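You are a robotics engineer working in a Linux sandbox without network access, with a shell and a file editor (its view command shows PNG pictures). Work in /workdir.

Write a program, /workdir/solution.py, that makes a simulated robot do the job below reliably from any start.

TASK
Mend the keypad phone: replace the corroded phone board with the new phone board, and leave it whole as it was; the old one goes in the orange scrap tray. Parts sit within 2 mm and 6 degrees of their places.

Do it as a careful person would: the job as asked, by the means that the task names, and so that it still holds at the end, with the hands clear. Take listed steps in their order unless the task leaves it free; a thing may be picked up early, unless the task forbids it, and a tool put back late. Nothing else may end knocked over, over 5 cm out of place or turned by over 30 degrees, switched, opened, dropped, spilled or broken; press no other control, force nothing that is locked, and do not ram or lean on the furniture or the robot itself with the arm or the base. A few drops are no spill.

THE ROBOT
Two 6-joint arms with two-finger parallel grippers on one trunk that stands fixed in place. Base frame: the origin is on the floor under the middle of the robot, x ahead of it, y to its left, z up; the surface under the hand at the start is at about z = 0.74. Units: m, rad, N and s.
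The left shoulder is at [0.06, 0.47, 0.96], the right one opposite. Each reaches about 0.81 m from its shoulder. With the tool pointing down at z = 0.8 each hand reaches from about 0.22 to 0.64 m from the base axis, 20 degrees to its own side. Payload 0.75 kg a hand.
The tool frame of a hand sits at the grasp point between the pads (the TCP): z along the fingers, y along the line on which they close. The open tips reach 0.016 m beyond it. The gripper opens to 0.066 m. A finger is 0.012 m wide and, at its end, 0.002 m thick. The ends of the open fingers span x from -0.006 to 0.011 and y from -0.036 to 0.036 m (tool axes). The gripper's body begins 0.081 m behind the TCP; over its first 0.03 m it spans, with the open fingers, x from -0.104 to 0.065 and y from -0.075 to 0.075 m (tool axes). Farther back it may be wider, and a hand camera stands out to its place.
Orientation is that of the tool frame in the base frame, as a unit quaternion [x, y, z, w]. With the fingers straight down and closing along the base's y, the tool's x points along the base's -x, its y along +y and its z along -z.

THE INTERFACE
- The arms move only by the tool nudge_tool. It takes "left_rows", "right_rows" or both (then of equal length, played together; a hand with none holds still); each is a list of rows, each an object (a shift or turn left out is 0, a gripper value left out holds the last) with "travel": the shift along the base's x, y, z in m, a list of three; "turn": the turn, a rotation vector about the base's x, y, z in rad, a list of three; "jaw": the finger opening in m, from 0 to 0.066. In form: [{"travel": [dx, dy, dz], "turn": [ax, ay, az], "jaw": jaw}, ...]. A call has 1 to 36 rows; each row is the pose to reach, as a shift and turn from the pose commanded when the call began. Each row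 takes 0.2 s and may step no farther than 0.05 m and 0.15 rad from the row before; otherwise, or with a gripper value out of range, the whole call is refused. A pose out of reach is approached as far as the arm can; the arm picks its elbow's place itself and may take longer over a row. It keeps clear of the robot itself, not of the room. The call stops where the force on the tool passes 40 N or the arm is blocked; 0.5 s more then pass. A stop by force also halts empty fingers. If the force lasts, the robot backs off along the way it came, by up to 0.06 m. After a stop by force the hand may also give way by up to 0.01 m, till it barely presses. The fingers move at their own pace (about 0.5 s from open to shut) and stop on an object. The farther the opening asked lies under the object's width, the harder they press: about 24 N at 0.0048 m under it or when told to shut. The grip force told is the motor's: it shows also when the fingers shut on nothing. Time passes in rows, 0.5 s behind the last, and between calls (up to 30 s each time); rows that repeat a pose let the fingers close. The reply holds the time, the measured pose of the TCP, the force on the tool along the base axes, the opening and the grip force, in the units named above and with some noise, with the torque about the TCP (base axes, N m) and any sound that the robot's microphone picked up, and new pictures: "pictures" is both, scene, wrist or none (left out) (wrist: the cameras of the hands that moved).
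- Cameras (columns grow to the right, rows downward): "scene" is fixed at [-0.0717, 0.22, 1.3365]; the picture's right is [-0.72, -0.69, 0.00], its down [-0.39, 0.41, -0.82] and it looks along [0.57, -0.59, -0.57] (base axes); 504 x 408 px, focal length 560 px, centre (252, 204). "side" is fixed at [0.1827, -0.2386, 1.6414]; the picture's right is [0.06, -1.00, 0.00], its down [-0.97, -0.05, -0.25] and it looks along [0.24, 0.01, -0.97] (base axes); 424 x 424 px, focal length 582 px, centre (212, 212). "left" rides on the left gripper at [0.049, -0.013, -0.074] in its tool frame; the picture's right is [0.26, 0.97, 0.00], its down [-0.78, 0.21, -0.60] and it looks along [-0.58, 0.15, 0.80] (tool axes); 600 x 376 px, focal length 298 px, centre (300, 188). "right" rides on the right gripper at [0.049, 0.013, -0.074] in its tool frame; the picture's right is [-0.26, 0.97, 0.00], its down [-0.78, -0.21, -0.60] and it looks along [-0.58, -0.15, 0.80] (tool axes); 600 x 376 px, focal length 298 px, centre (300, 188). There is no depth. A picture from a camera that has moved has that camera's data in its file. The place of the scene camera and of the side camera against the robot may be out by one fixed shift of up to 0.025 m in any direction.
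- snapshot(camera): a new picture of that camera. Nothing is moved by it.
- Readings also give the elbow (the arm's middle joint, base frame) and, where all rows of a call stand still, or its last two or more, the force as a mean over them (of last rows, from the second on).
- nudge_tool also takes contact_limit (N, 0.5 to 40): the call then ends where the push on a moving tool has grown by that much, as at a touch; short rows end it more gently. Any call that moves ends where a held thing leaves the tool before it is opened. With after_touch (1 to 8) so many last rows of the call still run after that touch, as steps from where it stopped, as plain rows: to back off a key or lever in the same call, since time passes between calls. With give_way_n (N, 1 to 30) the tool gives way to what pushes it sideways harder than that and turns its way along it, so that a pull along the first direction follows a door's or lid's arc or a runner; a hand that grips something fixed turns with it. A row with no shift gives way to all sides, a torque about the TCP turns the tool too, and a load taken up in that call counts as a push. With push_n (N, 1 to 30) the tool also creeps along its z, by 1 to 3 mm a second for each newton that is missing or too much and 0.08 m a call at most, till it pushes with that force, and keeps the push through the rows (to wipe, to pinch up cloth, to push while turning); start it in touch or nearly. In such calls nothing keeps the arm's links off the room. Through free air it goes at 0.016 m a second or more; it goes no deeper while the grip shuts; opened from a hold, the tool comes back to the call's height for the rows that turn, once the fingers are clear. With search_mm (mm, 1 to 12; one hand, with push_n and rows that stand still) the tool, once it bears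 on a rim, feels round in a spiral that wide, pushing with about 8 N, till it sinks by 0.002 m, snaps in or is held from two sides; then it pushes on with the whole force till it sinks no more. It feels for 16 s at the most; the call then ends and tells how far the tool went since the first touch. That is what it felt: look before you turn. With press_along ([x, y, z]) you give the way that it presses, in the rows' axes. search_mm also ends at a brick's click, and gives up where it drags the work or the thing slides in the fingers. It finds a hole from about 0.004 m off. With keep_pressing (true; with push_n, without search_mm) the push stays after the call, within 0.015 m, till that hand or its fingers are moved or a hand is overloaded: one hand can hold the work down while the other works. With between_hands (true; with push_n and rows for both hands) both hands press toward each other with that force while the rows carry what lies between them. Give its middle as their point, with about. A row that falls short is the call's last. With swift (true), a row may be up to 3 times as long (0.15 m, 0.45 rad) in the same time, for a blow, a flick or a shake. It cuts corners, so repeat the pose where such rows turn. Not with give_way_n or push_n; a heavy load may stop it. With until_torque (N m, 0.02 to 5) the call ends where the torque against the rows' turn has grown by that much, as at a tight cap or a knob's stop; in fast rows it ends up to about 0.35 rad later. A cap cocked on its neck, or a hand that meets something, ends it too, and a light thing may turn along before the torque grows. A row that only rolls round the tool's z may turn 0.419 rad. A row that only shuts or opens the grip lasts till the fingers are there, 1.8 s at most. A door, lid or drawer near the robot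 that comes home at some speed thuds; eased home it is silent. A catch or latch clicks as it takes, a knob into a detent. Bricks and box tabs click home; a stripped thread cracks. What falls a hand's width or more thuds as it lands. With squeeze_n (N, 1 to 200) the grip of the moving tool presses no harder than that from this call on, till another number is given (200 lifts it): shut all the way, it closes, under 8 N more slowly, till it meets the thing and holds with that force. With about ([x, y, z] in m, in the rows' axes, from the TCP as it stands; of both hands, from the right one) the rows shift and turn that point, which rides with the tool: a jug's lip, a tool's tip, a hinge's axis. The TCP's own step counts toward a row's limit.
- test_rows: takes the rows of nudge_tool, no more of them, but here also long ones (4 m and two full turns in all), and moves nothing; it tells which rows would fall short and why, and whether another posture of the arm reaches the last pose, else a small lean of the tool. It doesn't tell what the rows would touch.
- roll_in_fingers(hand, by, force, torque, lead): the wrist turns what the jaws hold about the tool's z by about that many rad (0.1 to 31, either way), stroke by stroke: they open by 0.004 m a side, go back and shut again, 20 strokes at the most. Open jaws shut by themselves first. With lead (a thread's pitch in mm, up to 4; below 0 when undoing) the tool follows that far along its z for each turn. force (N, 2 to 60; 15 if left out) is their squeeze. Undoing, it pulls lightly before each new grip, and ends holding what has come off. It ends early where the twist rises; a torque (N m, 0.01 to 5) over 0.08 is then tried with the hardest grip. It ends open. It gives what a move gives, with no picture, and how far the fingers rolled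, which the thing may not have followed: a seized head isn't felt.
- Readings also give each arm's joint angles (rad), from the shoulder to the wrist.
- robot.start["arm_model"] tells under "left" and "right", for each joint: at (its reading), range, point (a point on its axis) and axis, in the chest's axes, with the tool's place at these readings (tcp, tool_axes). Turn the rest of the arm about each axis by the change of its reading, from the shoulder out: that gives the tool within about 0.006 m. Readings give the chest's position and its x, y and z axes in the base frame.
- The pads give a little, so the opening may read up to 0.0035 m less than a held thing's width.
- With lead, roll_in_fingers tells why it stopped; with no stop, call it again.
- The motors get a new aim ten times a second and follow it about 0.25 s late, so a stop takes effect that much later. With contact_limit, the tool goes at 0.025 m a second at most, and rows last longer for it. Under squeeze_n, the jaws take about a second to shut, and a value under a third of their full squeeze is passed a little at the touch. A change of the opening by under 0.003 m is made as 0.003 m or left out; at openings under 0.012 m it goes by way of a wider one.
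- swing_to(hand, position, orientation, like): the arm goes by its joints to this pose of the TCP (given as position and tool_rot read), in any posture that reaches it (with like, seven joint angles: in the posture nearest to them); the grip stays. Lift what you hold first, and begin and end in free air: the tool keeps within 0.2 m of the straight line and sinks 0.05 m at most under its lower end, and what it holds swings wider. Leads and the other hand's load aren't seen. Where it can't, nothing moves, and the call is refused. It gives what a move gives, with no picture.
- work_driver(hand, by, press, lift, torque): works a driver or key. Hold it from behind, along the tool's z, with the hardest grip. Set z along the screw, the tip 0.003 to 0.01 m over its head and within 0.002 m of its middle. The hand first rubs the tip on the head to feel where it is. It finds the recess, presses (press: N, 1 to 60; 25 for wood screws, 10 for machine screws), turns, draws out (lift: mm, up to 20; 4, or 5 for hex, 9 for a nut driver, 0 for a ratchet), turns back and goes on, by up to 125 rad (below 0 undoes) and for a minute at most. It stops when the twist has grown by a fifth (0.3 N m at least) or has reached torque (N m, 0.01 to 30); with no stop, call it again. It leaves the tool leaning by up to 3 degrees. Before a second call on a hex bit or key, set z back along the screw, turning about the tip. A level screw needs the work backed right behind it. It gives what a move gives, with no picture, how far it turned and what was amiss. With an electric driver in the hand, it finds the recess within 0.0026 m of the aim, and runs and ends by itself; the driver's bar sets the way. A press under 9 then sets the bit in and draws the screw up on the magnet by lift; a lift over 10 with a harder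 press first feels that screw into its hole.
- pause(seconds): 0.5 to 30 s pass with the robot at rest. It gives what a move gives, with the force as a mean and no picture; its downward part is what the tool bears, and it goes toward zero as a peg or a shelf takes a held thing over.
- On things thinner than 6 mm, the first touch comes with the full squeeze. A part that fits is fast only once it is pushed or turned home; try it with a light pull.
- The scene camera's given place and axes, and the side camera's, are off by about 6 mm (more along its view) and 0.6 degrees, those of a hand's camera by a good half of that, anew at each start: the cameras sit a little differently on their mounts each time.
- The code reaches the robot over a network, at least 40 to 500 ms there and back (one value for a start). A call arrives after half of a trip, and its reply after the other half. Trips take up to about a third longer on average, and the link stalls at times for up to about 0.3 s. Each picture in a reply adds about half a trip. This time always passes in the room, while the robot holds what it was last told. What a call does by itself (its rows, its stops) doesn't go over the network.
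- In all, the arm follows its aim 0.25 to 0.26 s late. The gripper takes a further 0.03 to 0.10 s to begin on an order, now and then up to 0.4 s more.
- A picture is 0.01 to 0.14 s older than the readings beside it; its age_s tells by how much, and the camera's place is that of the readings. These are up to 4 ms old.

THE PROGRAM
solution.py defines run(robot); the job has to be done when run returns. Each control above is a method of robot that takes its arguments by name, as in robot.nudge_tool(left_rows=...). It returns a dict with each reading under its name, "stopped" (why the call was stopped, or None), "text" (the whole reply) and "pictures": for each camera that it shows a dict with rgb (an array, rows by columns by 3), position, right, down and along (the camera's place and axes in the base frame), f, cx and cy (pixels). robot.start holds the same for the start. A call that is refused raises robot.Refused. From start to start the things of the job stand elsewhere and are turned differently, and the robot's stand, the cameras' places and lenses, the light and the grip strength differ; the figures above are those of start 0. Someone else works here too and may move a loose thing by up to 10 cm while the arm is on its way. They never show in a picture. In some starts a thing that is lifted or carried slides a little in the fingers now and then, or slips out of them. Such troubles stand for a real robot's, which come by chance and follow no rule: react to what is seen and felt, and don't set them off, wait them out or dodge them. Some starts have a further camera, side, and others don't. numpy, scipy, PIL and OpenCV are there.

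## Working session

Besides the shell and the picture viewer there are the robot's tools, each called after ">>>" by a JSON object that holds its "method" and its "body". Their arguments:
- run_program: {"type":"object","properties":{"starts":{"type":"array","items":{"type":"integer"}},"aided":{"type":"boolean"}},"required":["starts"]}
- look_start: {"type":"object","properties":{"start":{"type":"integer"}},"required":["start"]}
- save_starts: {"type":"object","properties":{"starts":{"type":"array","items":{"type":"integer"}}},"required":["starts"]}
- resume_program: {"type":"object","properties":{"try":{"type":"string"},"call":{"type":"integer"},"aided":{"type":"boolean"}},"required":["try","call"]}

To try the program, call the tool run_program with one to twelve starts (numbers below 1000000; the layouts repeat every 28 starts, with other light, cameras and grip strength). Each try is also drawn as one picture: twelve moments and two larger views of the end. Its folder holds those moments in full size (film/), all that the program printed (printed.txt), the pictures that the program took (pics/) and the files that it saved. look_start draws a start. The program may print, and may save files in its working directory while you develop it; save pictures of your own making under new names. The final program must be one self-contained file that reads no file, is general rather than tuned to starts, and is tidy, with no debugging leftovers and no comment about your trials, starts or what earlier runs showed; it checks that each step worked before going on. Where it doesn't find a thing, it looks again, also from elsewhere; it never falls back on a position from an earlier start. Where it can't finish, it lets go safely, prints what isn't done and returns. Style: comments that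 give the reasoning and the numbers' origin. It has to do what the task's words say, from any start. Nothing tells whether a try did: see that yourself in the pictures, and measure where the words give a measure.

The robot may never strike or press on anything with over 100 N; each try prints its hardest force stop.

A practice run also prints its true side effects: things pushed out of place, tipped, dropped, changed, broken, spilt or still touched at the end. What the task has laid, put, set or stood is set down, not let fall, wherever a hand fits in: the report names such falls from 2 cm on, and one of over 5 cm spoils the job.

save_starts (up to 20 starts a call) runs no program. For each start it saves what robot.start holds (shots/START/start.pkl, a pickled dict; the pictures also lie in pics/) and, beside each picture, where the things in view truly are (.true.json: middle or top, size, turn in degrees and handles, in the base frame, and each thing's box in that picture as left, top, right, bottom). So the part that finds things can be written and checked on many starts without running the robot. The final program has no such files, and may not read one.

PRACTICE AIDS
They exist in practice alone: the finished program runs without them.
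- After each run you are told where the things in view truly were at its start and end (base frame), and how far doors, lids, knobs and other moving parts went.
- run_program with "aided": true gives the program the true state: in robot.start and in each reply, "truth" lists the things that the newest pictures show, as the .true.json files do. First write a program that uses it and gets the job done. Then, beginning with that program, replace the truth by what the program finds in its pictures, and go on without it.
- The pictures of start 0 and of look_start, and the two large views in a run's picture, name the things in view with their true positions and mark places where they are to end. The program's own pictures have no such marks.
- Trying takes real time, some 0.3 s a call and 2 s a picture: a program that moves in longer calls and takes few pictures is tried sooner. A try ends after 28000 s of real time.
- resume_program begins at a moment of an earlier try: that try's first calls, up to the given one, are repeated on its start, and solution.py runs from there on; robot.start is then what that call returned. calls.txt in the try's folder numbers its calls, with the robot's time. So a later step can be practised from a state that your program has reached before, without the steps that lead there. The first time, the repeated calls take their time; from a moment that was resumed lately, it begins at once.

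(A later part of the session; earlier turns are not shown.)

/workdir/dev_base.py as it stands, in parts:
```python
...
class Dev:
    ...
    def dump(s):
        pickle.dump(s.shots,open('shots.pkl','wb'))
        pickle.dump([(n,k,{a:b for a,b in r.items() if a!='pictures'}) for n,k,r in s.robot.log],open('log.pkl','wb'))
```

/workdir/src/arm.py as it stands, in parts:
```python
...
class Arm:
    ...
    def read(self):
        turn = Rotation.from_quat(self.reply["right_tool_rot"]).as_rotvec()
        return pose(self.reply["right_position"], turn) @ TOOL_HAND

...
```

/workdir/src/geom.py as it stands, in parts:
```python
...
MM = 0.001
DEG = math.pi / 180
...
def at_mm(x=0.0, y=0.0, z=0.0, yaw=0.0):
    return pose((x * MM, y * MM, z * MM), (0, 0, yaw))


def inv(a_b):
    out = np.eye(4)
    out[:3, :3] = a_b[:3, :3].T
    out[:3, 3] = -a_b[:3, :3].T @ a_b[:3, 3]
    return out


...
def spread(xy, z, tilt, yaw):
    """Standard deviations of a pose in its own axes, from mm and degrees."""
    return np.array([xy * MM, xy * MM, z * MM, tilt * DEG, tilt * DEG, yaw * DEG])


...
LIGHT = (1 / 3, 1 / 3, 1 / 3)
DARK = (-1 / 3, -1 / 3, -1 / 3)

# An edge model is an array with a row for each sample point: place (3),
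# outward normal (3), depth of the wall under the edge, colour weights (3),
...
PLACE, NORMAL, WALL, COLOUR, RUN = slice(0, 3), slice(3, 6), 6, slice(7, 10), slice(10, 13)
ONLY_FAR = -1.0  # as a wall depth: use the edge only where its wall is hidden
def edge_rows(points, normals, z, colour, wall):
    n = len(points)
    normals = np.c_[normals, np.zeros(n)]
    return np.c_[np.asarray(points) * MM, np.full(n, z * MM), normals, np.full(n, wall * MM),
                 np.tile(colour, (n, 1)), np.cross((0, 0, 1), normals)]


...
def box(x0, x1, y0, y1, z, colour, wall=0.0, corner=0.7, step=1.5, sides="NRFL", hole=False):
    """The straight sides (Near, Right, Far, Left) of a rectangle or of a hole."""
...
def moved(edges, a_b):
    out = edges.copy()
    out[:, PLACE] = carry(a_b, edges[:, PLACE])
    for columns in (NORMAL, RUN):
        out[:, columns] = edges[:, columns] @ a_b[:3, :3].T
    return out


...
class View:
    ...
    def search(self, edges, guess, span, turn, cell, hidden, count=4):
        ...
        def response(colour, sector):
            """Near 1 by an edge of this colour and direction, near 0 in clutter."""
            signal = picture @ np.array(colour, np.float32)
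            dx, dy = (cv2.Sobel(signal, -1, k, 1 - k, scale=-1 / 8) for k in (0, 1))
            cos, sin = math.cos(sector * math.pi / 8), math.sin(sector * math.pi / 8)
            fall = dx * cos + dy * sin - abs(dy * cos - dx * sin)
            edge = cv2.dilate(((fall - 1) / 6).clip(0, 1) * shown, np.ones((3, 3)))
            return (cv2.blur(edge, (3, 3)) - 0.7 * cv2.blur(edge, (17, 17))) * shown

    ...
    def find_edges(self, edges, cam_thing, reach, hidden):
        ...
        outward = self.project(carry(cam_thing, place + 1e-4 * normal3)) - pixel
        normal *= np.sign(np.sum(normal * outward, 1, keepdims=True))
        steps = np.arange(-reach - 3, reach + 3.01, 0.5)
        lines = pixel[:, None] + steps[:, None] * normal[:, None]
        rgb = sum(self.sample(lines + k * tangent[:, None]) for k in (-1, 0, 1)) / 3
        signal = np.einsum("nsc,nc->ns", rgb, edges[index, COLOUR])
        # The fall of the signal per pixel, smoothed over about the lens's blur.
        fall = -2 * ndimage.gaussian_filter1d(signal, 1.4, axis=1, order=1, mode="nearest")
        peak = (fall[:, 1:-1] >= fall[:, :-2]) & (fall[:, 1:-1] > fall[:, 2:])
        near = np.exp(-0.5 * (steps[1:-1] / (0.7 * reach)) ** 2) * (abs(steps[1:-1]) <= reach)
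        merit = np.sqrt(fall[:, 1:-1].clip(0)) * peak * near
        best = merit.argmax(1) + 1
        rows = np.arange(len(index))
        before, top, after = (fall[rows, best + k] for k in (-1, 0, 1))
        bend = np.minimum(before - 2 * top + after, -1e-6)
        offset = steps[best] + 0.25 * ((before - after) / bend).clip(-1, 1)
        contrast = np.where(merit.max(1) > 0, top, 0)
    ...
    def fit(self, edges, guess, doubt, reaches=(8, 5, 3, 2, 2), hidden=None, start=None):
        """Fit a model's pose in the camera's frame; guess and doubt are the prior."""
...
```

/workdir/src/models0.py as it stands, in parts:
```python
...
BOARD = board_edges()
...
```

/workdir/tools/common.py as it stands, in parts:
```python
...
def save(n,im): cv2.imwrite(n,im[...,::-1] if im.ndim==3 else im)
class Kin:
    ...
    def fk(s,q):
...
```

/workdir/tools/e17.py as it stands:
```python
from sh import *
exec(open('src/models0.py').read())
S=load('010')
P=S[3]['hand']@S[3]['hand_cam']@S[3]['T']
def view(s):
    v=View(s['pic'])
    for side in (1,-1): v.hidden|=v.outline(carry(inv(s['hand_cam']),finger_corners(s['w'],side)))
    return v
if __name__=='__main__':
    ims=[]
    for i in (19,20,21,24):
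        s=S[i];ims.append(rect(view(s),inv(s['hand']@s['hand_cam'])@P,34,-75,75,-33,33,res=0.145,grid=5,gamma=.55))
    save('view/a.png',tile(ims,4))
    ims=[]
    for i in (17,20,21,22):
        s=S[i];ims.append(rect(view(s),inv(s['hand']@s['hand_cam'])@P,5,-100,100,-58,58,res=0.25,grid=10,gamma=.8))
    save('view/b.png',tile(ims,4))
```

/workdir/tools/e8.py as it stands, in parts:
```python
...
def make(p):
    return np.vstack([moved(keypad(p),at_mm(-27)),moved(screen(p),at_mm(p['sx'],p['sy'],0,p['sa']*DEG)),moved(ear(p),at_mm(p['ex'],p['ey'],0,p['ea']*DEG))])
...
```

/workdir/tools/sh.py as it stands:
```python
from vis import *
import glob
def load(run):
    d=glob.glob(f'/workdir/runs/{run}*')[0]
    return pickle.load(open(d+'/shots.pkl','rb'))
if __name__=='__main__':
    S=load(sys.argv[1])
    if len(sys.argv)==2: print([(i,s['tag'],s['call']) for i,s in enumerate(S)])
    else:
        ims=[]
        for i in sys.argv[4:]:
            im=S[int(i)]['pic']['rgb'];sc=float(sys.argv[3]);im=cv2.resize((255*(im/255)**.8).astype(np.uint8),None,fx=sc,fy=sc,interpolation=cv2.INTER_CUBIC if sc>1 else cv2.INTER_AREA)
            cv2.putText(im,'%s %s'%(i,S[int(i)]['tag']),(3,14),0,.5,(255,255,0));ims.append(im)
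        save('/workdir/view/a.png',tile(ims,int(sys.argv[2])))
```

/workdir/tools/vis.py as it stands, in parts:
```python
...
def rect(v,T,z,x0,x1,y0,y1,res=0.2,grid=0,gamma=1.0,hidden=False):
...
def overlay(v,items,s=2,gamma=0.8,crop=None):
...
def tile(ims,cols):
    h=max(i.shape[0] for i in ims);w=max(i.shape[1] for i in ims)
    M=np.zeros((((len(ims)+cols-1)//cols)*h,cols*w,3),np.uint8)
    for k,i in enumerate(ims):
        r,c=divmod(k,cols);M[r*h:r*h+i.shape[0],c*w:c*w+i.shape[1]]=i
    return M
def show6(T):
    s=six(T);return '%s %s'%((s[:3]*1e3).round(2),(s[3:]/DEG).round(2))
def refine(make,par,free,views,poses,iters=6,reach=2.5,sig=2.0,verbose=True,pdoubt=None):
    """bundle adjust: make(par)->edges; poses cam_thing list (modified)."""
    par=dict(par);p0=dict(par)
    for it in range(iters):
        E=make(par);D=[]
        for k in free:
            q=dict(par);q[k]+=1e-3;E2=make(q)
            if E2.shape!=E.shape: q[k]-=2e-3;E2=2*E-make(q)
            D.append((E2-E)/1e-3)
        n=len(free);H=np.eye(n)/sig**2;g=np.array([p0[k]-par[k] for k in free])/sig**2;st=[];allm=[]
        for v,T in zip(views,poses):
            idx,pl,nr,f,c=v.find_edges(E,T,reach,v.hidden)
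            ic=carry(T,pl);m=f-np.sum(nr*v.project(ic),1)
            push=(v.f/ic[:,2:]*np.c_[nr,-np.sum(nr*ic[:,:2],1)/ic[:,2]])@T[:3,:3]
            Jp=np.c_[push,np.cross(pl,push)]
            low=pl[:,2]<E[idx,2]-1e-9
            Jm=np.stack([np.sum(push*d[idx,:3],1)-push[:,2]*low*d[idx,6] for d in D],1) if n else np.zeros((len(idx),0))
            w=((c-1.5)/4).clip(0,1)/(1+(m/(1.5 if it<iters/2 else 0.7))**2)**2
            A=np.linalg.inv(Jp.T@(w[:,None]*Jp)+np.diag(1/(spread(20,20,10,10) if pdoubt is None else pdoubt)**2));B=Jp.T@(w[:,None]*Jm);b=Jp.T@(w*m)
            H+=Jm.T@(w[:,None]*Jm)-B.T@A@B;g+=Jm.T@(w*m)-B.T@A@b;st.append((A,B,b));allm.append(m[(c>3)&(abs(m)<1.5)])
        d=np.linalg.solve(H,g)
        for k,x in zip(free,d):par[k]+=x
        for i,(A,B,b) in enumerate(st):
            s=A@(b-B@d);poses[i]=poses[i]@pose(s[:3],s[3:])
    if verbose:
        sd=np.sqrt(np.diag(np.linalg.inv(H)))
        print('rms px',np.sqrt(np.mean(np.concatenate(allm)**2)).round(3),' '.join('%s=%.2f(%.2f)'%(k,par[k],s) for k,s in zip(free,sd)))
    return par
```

View /workdir/view/a.png

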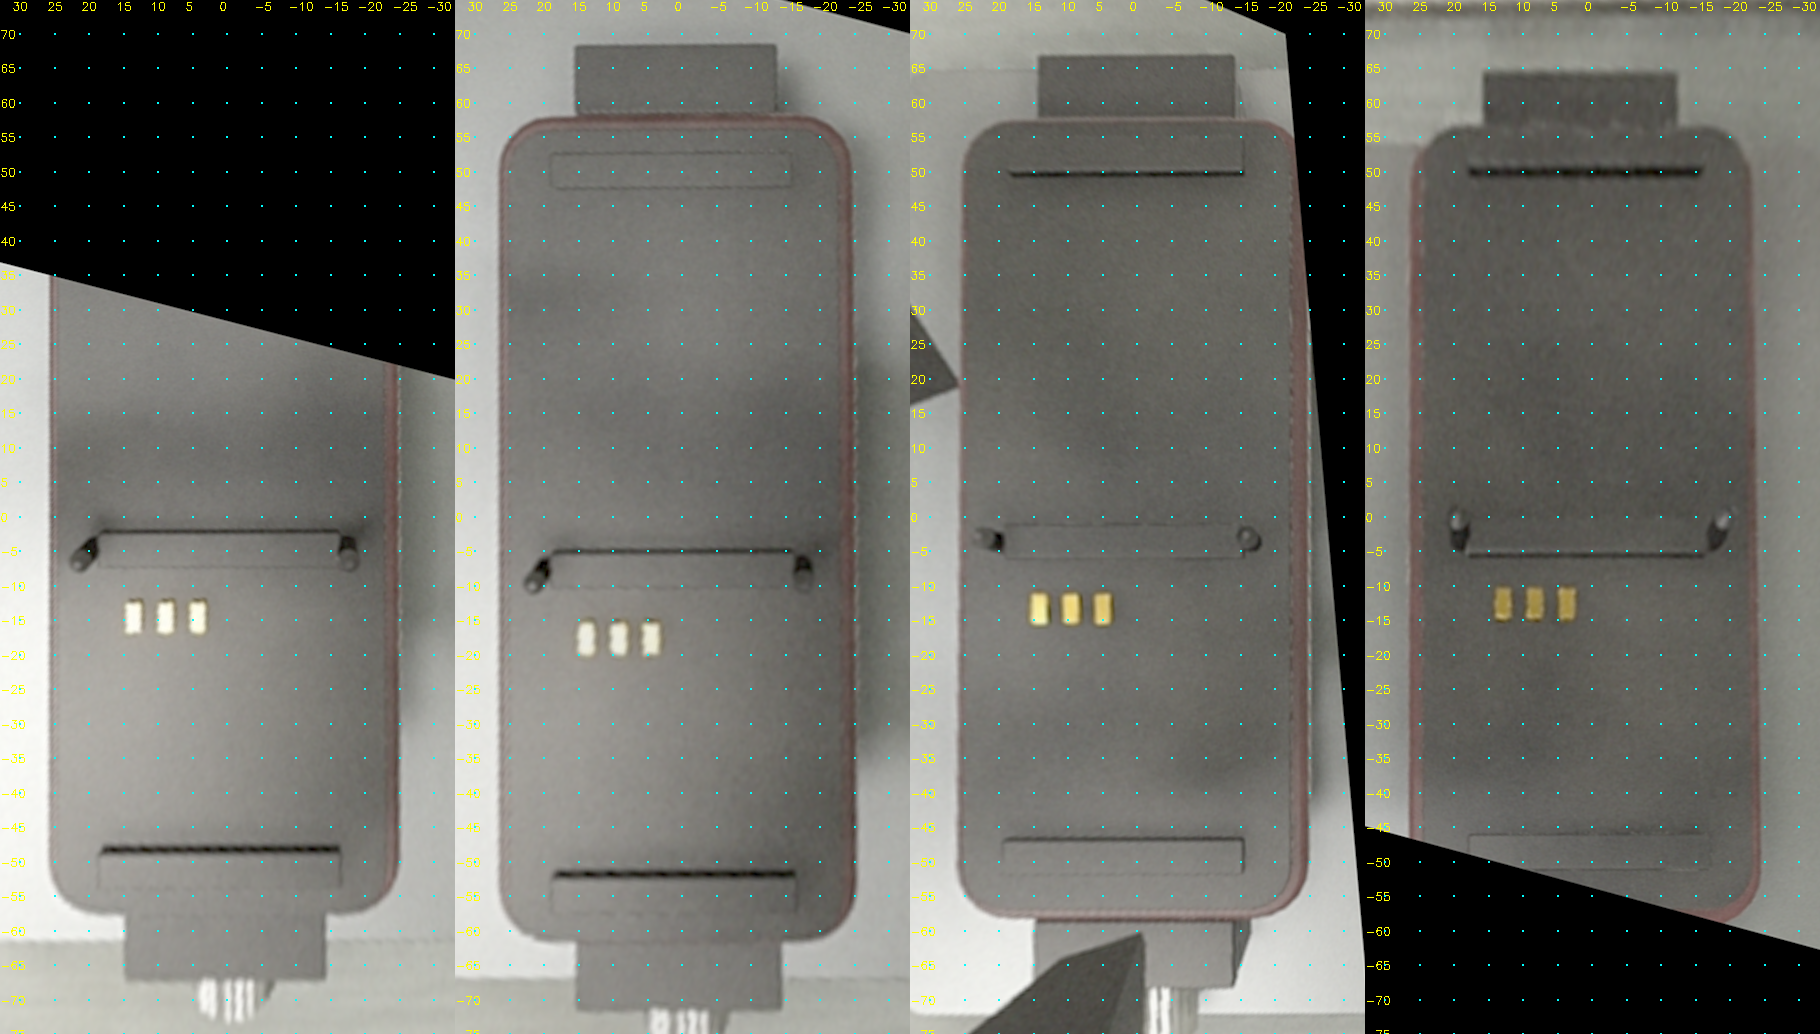

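View /workdir/view/b.png

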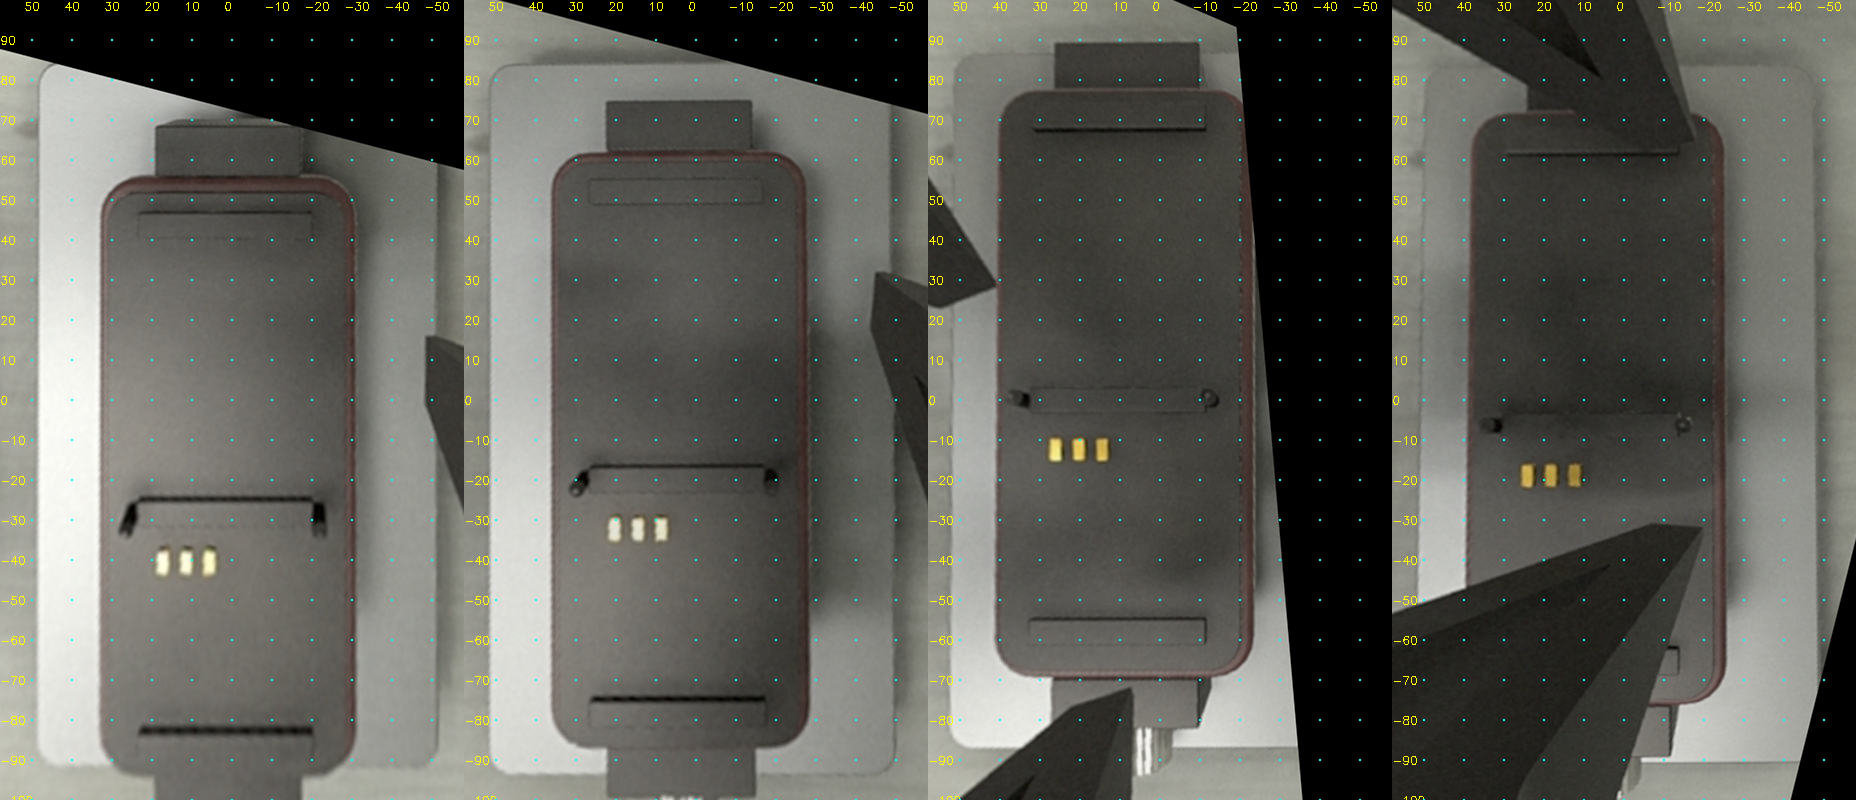

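```bash
cd /workdir && python3 - <<'E'
s=open('src/geom.py').read()
s=s.replace('''DARK = (-1 / 3, -1 / 3, -1 / 3)
''','''DARK = (-1 / 3, -1 / 3, -1 / 3)
EITHER = (0.3, 0.4, 0.3)  # for bare metal, which is lighter or darker as the lamp falls
''')
s=s.replace('''        peak = (fall[:, 1:-1]''','''        either = np.all(edges[index, COLOUR] == EITHER, 1)
        fall[either] = abs(fall[either])
        peak = (fall[:, 1:-1]''')
s=s.replace('''            fall = dx * cos + dy * sin - abs(dy * cos - dx * sin)
''','''            fall = dx * cos + dy * sin
            fall = (abs(fall) if colour == EITHER else fall) - abs(dy * cos - dx * sin)
''')
open('src/geom.py','w').write(s)
s=open('tools/vis.py').read()
s=s.replace('''        E=make(par);D=[]
        for k in free:
            q=dict(par);q[k]+=1e-3;E2=make(q)
            if E2.shape!=E.shape: q[k]-=2e-3;E2=2*E-make(q)
            D.append((E2-E)/1e-3)
''','''        makes=make if isinstance(make,list) else [make]*len(views);ED={}
        for mk in set(makes):
            E=mk(par);D=[]
            for k in free:
                q=dict(par);q[k]+=1e-3;E2=mk(q)
                if E2.shape!=E.shape: q[k]-=2e-3;E2=2*E-mk(q)
                D.append((E2-E)/1e-3)
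            ED[mk]=E,D
''').replace('''        for v,T in zip(views,poses):
            idx''','''        for v,T,mk in zip(views,poses,makes):
            E,D=ED[mk]
            idx''')
open('tools/vis.py','w').write(s)
E
cat > tools/e18.py <<'E'
from e17 import *
S7=load('007');P7=S7[2]['hand']@S7[2]['hand_cam']@S7[2]['T']
def plate(p):
    return moved(box(-p['pl'],p['pl'],-p['pw'],p['pw'],p['pz'],EITHER,ONLY_FAR,corner=8,step=4),at_mm(p['px'],p['py'],0,p['pa']*DEG))
def body(p):
    E=[box(-59,59,-p['bw'],p['bw'],p['bz'],DARK,ONLY_FAR,corner=10,step=3,sides='RL'),
       box(-p['j1'],-60,-p['jw'],p['jw'],p['jz'],DARK,ONLY_FAR,corner=1,step=1.5,sides='NRL'),
       box(60,p['j1'],-p['jw'],p['jw'],p['jz'],DARK,ONLY_FAR,corner=1,step=1.5,sides='FRL')]
    return moved(np.vstack(E),at_mm(p['px'],p['py'],0,p['pa']*DEG))
def inner(p):
    E=[box(p['c0'],p['c1'],p['cy']+k*p['cd']-p['cw'],p['cy']+k*p['cd']+p['cw'],p['cz'],(0.5,0.5,0),step=1,corner=.5) for k in (-1,0,1)]
    for s in (1,-1):
        for t in (1,-1):
            a=np.linspace(15,75,4)*DEG;n=np.c_[s*np.cos(a),t*np.sin(a)]
            E.append(edge_rows(np.array([s*(p['sl']-p['sr']),t*(p['sw']-p['sr'])])+p['sr']*n,n,p['sz'],DARK,ONLY_FAR))
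    return moved(np.vstack(E),at_mm(p['px'],p['py'],0,p['pa']*DEG))
def empty(p): return np.vstack([plate(p),body(p),inner(p)])
def full(p): return np.vstack([plate(p),body(p),BOARD])
par=dict(pl=84,pw=48,pz=6,px=0,py=0,pa=0,bw=25.5,bz=34,j1=69,jw=14.5,jz=32,c0=-15.5,c1=-11,cy=8.5,cd=4.6,cw=1.2,cz=36,sl=58,sw=24.5,sr=8,sz=36)
def hull(x0,x1,y,z0,z1): return np.array([(x,s*y,z) for x in (x0,x1) for s in (1,-1) for z in (z0,z1)])*MM
if __name__=='__main__':
    V=[];T=[];M=[]
    for SS,PP,ii,mk in ((S,P,range(17,25),empty),(S,P,range(1,6),full),(S7,P7,range(37,44),full)):
        for i in ii:
            s=SS[i];v=view(s);g=inv(s['hand']@s['hand_cam'])@PP
            e=np.vstack([body(par),inner(par)]) if mk is empty else BOARD
            f=v.fit(e,g,spread(4,3,2,2),reaches=(14,10,7,5,3,2,2));V.append(v);T.append(f.pose);M.append(mk);print(i,f.hits,round(f.share,2),show6(inv(g)@f.pose))
    par=refine(M,par,list(par),V,T,iters=14,reach=3,sig=3)
    par=refine(M,par,list(par),V,T,iters=6,reach=2,sig=3)
    pickle.dump((par,T),open('/tmp/e18.pkl','wb'))
    save('view/a.png',tile([overlay(V[k],[(M[k](par),T[k])],2,crop=(130,0,480,300)) for k in (0,2,6,10,13,18)],3))
E
python3 tools/e18.py
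```

```text
17 129 0.85 [-1.19 -0.89 -0.44] [1.87 0.24 0.18]
18 116 0.89 [-1.15  1.2  -1.1 ] [2.01 0.6  0.26]
19 106 0.85 [-1.08  1.5  -1.1 ] [1.64 0.64 0.27]
20 122 0.7 [-1.07  0.26  2.34] [-0.61  2.17  0.48]
21 96 0.84 [-0.29  0.14 -0.02] [-0.52  0.29 -0.28]
22 102 0.93 [-2.82  0.54 -1.6 ] [0.75 1.77 0.25]
23 112 0.79 [ 1.56  1.95 -4.95] [ 1.73 -0.33  0.93]
24 109 0.81 [-1.78  4.06  0.79] [5.7  1.19 0.09]
1 172 0.87 [ 1.38 -1.83  0.01] [-0.6  -0.68  0.08]
2 144 0.98 [0.18 0.89 0.11] [ 0.9  -0.26 -0.  ]
3 137 0.97 [ 0. -0. -0.] [-0. -0. -0.]
4 142 0.99 [-0.05  0.08 -0.44] [-0.04 -0.01  0.08]
5 138 0.96 [-0.42  0.46 -0.05] [0.02 0.06 0.12]
37 208 0.98 [-0.89  0.54  0.59] [0.04 0.07 0.17]
38 170 0.93 [-0.35 -1.66  0.06] [-0.06  0.1   0.16]
39 140 0.99 [-0.48 -3.05 -0.09] [0.11 0.11 0.15]
40 205 0.99 [-0.59 -1.49 -1.93] [ 0.3  -0.07 -0.26]
41 152 0.98 [-0.01  1.08  0.36] [ 0.83 -0.4   0.32]
42 169 0.98 [ 1.61 -4.6  -0.49] [-0.23 -1.61 -0.58]
43 191 0.99 [-0.83 -2.28 -0.92] [-0.54 -0.29  0.07]
rms px 0.387 pl=84.60(0.25) pw=48.82(0.12) pz=6.86(0.32) px=0.62(0.07) py=0.57(0.03) pa=-0.00(0.04) bw=25.75(0.04) bz=32.26(0.15) j1=70.01(0.13) jw=14.90(0.05) jz=31.51(0.17) c0=-16.16(0.14) c1=-12.02(0.13) cy=7.57(0.06) cd=4.48(0.04) cw=1.04(0.03) cz=37.08(0.25) sl=59.30(0.32) sw=25.53(0.23) sr=7.82(0.87) sz=32.75(0.27)
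rms px 0.386 pl=84.50(0.24) pw=48.77(0.12) pz=7.03(0.31) px=0.61(0.07) py=0.55(0.03) pa=-0.01(0.04) bw=25.80(0.04) bz=32.05(0.15) j1=70.03(0.14) jw=14.90(0.05) jz=31.49(0.17) c0=-16.18(0.13) c1=-12.03(0.13) cy=7.53(0.06) cd=4.48(0.04) cw=1.04(0.03) cz=37.02(0.25) sl=59.35(0.32) sw=25.52(0.23) sr=7.80(0.88) sz=32.67(0.27)
```

View /workdir/view/a.png

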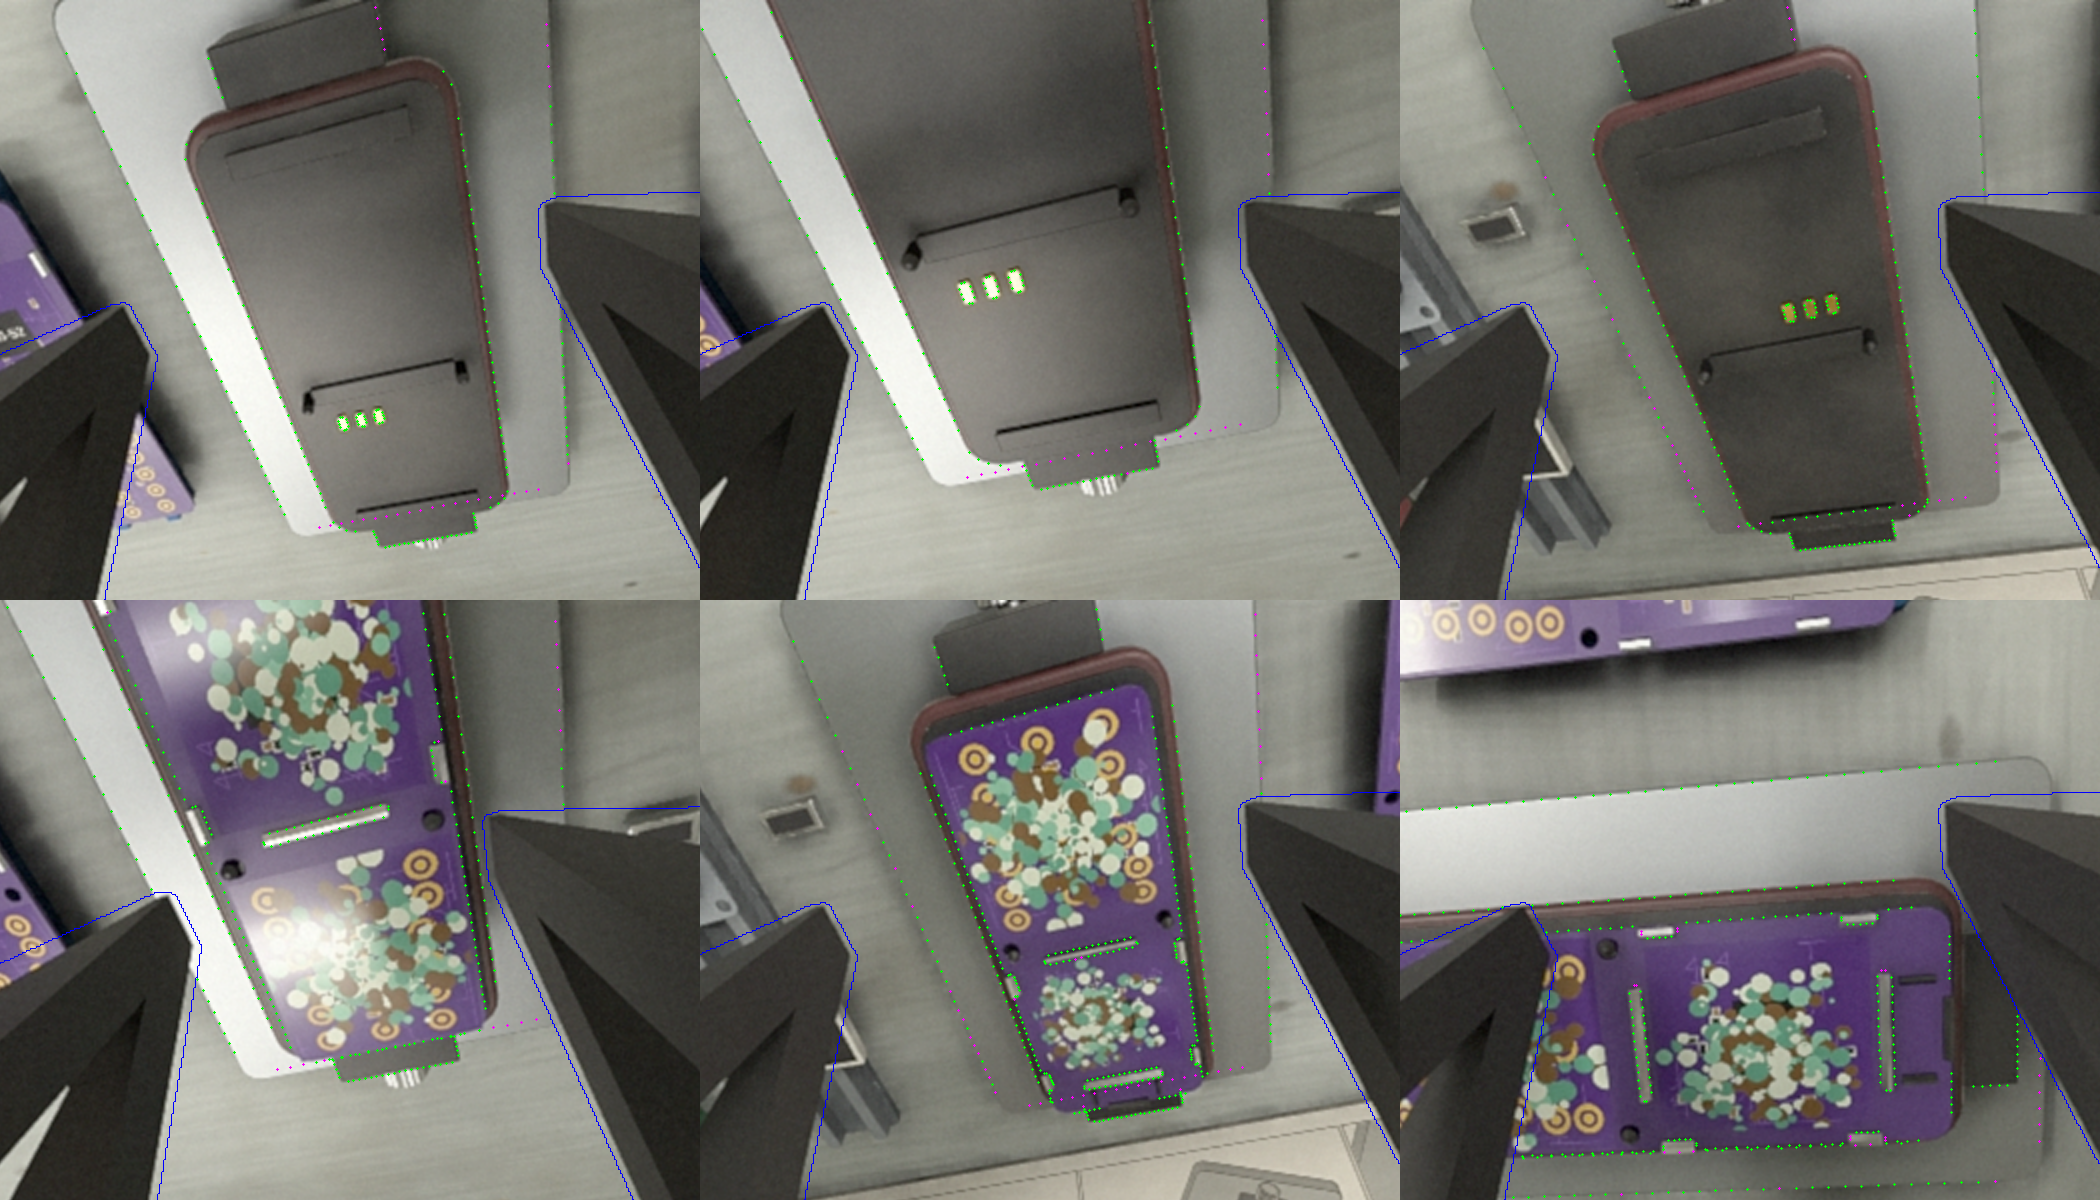

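```bash
cd /workdir && python3 - <<'E'
s=open('tools/e18.py').read()
s=s.replace('''    return moved(box(-p['pl'],p['pl'],-p['pw'],p['pw'],p['pz'],EITHER,ONLY_FAR,corner=8,step=4),at_mm(p['px'],p['py'],0,p['pa']*DEG))''','''    E=[box(-p['pl'],p['pl'],-p['pw'],p['pw'],p['pz'],EITHER,ONLY_FAR,corner=8,step=4,sides='RL')]
    for y0,y1 in ((33,43),(-43,-33)):E.append(box(-p['pl'],p['pl'],y0,y1,p['pz'],EITHER,ONLY_FAR,corner=0,step=1,sides='NF'))
    return moved(np.vstack(E),at_mm(p['px'],p['py'],0,p['pa']*DEG))''')
s=s.replace("pz=6,px=0,py=0,pa=0,bw=25.5,bz=34,j1=69,jw=14.5,jz=32,c0=-15.5,c1=-11,cy=8.5,cd=4.6,cw=1.2,cz=36,sl=58,sw=24.5,sr=8,sz=36","pz=10,px=0.6,py=0.5,pa=0,bw=25.8,bz=32,j1=70,jw=14.9,jz=31.5,c0=-16.2,c1=-12,cy=7.5,cd=4.5,cw=1.04,cz=37,sl=59.3,sw=25.5,sr=8,sz=32.7")
s+='''    ims=[]
    for z in (37,40,42):
        for k in (1,2,3,4,5,7):ims.append(rect(V[k],T[k]@at_mm(par['px'],par['py']),z,-12,2,-24,24,res=0.08,grid=2,gamma=.5))
    save('view/b.png',tile([ims[6*j+k] for k in range(6) for j in range(3)],3))
'''
open('tools/e18.py','w').write(s)
E
python3 tools/e18.py | tail -1
```

```text
rms px 0.362 pl=83.25(0.18) pw=47.29(0.09) pz=11.74(0.22) px=0.60(0.07) py=0.54(0.03) pa=-0.06(0.04) bw=25.57(0.04) bz=33.04(0.14) j1=69.83(0.12) jw=14.90(0.05) jz=31.68(0.15) c0=-16.03(0.12) c1=-11.89(0.12) cy=7.44(0.05) cd=4.48(0.04) cw=1.05(0.03) cz=37.38(0.22) sl=59.08(0.27) sw=25.56(0.21) sr=7.73(0.77) sz=32.87(0.24)
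```

View /workdir/view/b.png

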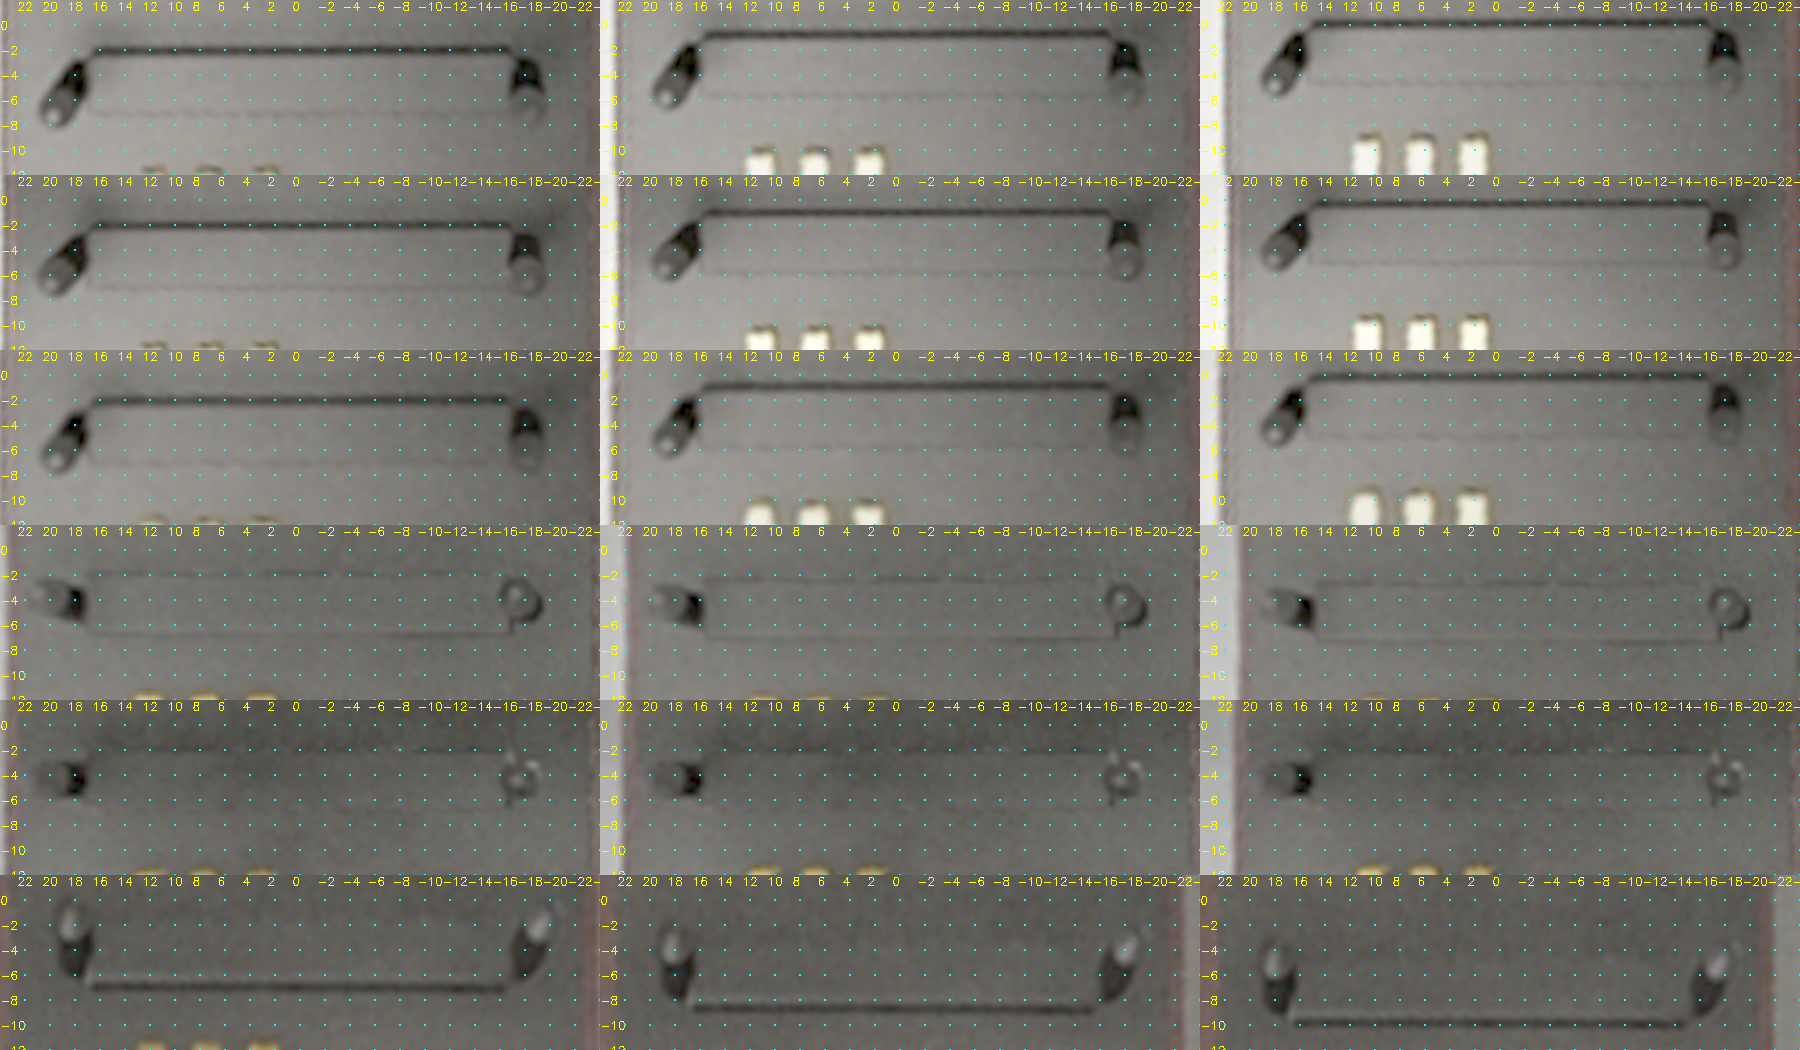

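```bash
cd /workdir
cat > tools/e19.py <<'E'
from vis import *
K=Kin(pickle.load(open('shots/0/start.pkl','rb')))
def tau(r):
    q=np.array(r['right_joint angles'])[K.idx];J=K.fk(q)[2]
    return J.T@np.r_[r.get('right_mean force',r['right_ft_force']),r['right_ft_torque']],q,J
L=pickle.load(open('runs/010_start0/log.pkl','rb'))
for i in range(36,52):
    n,k,r=L[i]
    if n=='nudge_tool': t,q,J=tau(r);print(i+1,t,q*1e3,r['right_position'][2])
D=pickle.load(open('runs/009_start4/D.pkl','rb'));L=pickle.load(open('runs/009_start4/log.pkl','rb'))[-360:]
X=[];Y=[]
for d,(n,k,r) in zip(D,L):
    if d[0]==0: X.append((d[3]-d[4])*1e3);Y.append(tau(r)[0])
X=np.array(X);Y=np.array(Y)
for j in range(6):
    c=np.polyfit(X[:,j],Y[:,j],1);print(j+1,'Kp',c[0]*1e3,'res',np.std(Y[:,j]-np.polyval(c,X[:,j])).round(3),np.percentile(Y[:,j],[2,15,30,50,70,85,98]))
E
python3 tools/e19.py
```

```text
37 [-0.34  0.68  1.18 -0.08  0.72  0.01] [  862.   937.  1044.   -26.  1134. -2271.] 0.7709
38 [-0.05  0.37  0.73  0.03  0.51  0.02] [  862.   937.  1042.   -23.  1129. -2271.] 0.7708
39 [ 0.05  0.91  1.2   0.05  0.72 -0.01] [  862.   937.  1042.   -24.  1126. -2271.] 0.7711
41 [ 0.07  0.32  0.9   0.03  0.68 -0.02] [  862.   937.  1040.   -24.  1122. -2271.] 0.7712
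42 [-0.09  0.28  0.75  0.02  0.58  0.04] [  862.   937.  1040.   -24.  1117. -2271.] 0.7712
43 [ 0.02  0.19  0.79  0.06  0.65 -0.02] [  862.   941.  1040.   -24.  1114. -2271.] 0.7693
44 [-0.05  0.24  0.81 -0.    0.66  0.01] [  862.   944.  1038.   -26.  1112. -2271.] 0.7675
45 [ 0.07 -0.02  0.66  0.06  0.64  0.03] [  862.   948.  1038.   -26.  1108. -2271.] 0.7658
46 [-0.05  0.01  0.7  -0.03  0.66 -0.02] [  862.   953.  1038.   -26.  1105. -2271.] 0.7631
47 [ 0.13  0.22  0.67  0.03  0.54 -0.01] [  862.   955.  1037.   -26.  1101. -2271.] 0.7622
48 [-0.07 -0.87 -0.28  0.02  0.18  0.01] [  862.   956.  1037.   -26.  1094. -2271.] 0.7617
49 [ 0.07 -1.7   0.34  0.03  1.07  0.04] [  862.   958.  1037.   -26.  1094. -2271.] 0.7613
51 [ 0.15 -1.76  0.08  0.02  0.91  0.  ] [  862.   960.  1035.   -26.  1094. -2271.] 0.7609
52 [-0.09  0.45 -0.31 -0.08 -0.51 -0.02] [  862.   923.  1016.   -26.  1152. -2272.] 0.786
1 Kp -10.417722880681929 res 0.224 [-0.47 -0.21 -0.09  0.08  0.14  0.27  0.46]
2 Kp -15.089659278898342 res 0.453 [-0.73 -0.39 -0.17  0.01  0.32  0.63  1.29]
3 Kp -87.69149773597691 res 0.491 [-1.39 -1.04 -0.52 -0.02  0.57  0.93  1.19]
4 Kp -4.009621450665149 res 0.09 [-0.17 -0.08 -0.04  0.02  0.07  0.11  0.18]
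5 Kp -17.494332322057183 res 0.484 [-0.96 -0.72 -0.22 -0.05  0.17  0.57  0.69]
6 Kp -0.46946888755858335 res 0.017 [-0.04 -0.02 -0.01 -0.    0.01  0.02  0.03]
```

```bash
cd /workdir && python3 - <<'E'
import pickle
L=pickle.load(open('runs/010_start0/log.pkl','rb'))
for n,k,r in L[:3]: print(n,list(r));
print([r for n,k,r in L if n=='snapshot'][0]['text'])
L=pickle.load(open('runs/006_start0/log.pkl','rb'))
for i,(n,k,r) in enumerate(L):
    if 'heard' in r['text']: print(i,[l for l in r['text'].split('\n') if 'heard' in l],[k for k in r if 'heard' in k or 'sound' in k])
E
grep -E "pull|grip|down" runs/006_start0/out.txt | cut -c1-150
```

```text
nudge_tool ['stopped', 'text', 'clock', 'left_position', 'left_tool_rot', 'left_ft_force', 'left_mean force', 'left_ft_torque', 'left_width', 'left_grasp_force', 'left_joint angles', 'left_elbow', 'right_position', 'right_tool_rot', 'right_ft_force', 'right_mean force', 'right_ft_torque', 'right_width', 'right_grasp_force', 'right_joint angles', 'right_elbow', "right joints allow a turn about the tool's z of", 'chest position', 'chest axes']
snapshot ['stopped', 'text', 'taken']
nudge_tool ['stopped', 'text', 'clock', 'left_position', 'left_tool_rot', 'left_ft_force', 'left_ft_torque', 'left_width', 'left_grasp_force', 'left_joint angles', 'left_elbow', 'right_position', 'right_tool_rot', 'right_ft_force', 'right_ft_torque', 'right_width', 'right_grasp_force', 'right_joint angles', 'right_elbow', "right joints allow a turn about the tool's z of", 'chest position', 'chest axes']
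taken
22 ['heard: pop'] ['heard']
17 down [ 0.4 -0.4 39.8] [-0.3 -0.1  0.1] F [-1.7  0.2  1.1] w 0.066 0.0 None []
19 grip [ 0.2 -0.3 39.6] [-0.7 -0.1  0.1] F [-0.57 -0.48  2.56] w 0.051 24.0 None []
21 pull [ 0.2 -0.3 39.6] [-0.7 -0.1  0.1] F [-0.44 -0.29  2.26] w 0.051 24.6 None []
22 pull [ 0.1 -0.3 39.7] [-0.7 -0.   0.1] F [ 2.04  1.02 -2.56] w 0.051 23.9 None []
23 pull [-0.9 -1.1 39.7] [-0.8  0.2  0.2] F [ 3.4   1.93 -3.51] w 0.051 24.0 None ['heard: pop']
25 pull [-0.9 -0.9 41.7] [-0.8  0.3  0.1] F [ 3.95  2.3  -2.34] w 0.051 24.3 None []
26 pull [-2.3 -2.6 43.6] [-1.3  1.   0.2] F [ 2.42  0.9  -1.99] w 0.051 23.9 None []
27 pull [-2.3 -3.1 44.6] [-1.3  1.   0.2] F [ 2.9   0.82 -2.69] w 0.051 24.2 None []
29 pull [-2.5 -3.4 47.8] [-1.3  1.2  0.1] F [ 2.7   1.17 -2.69] w 0.051 23.5 None []
30 pull [-2.6 -3.5 50.7] [-1.3  1.2  0.1] F [ 2.68  1.06 -2.8 ] w 0.051 24.0 None []
31 pull [-2.5 -3.5 53.6] [-1.3  1.2  0.1] F [ 1.87  1.14 -2.28] w 0.051 24.0 None []
33 pull [-2.8 -3.5 56.5] [-1.3  1.2  0.1] F [ 1.86  1.01 -1.86] w 0.051 23.8 None []
34 pull [-2.9 -3.6 59. ] [-1.5  1.4  0.1] F [ 0.81  0.18 -2.18] w 0.051 23.7 None []
35 pull [-3.1 -3.6 61.6] [-1.5  1.4  0.2] F [ 0.13  0.67 -1.92] w 0.051 23.7 None []
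37 pull [-3.7 -3.9 64.7] [-1.5  1.5  0.2] F [ 0.17  0.02 -2.12] w 0.051 24.1 None []
38 pull [-3.6 -3.8 68. ] [-1.5  1.5  0.2] F [ 0.09 -0.2  -1.84] w 0.051 23.9 None []
```

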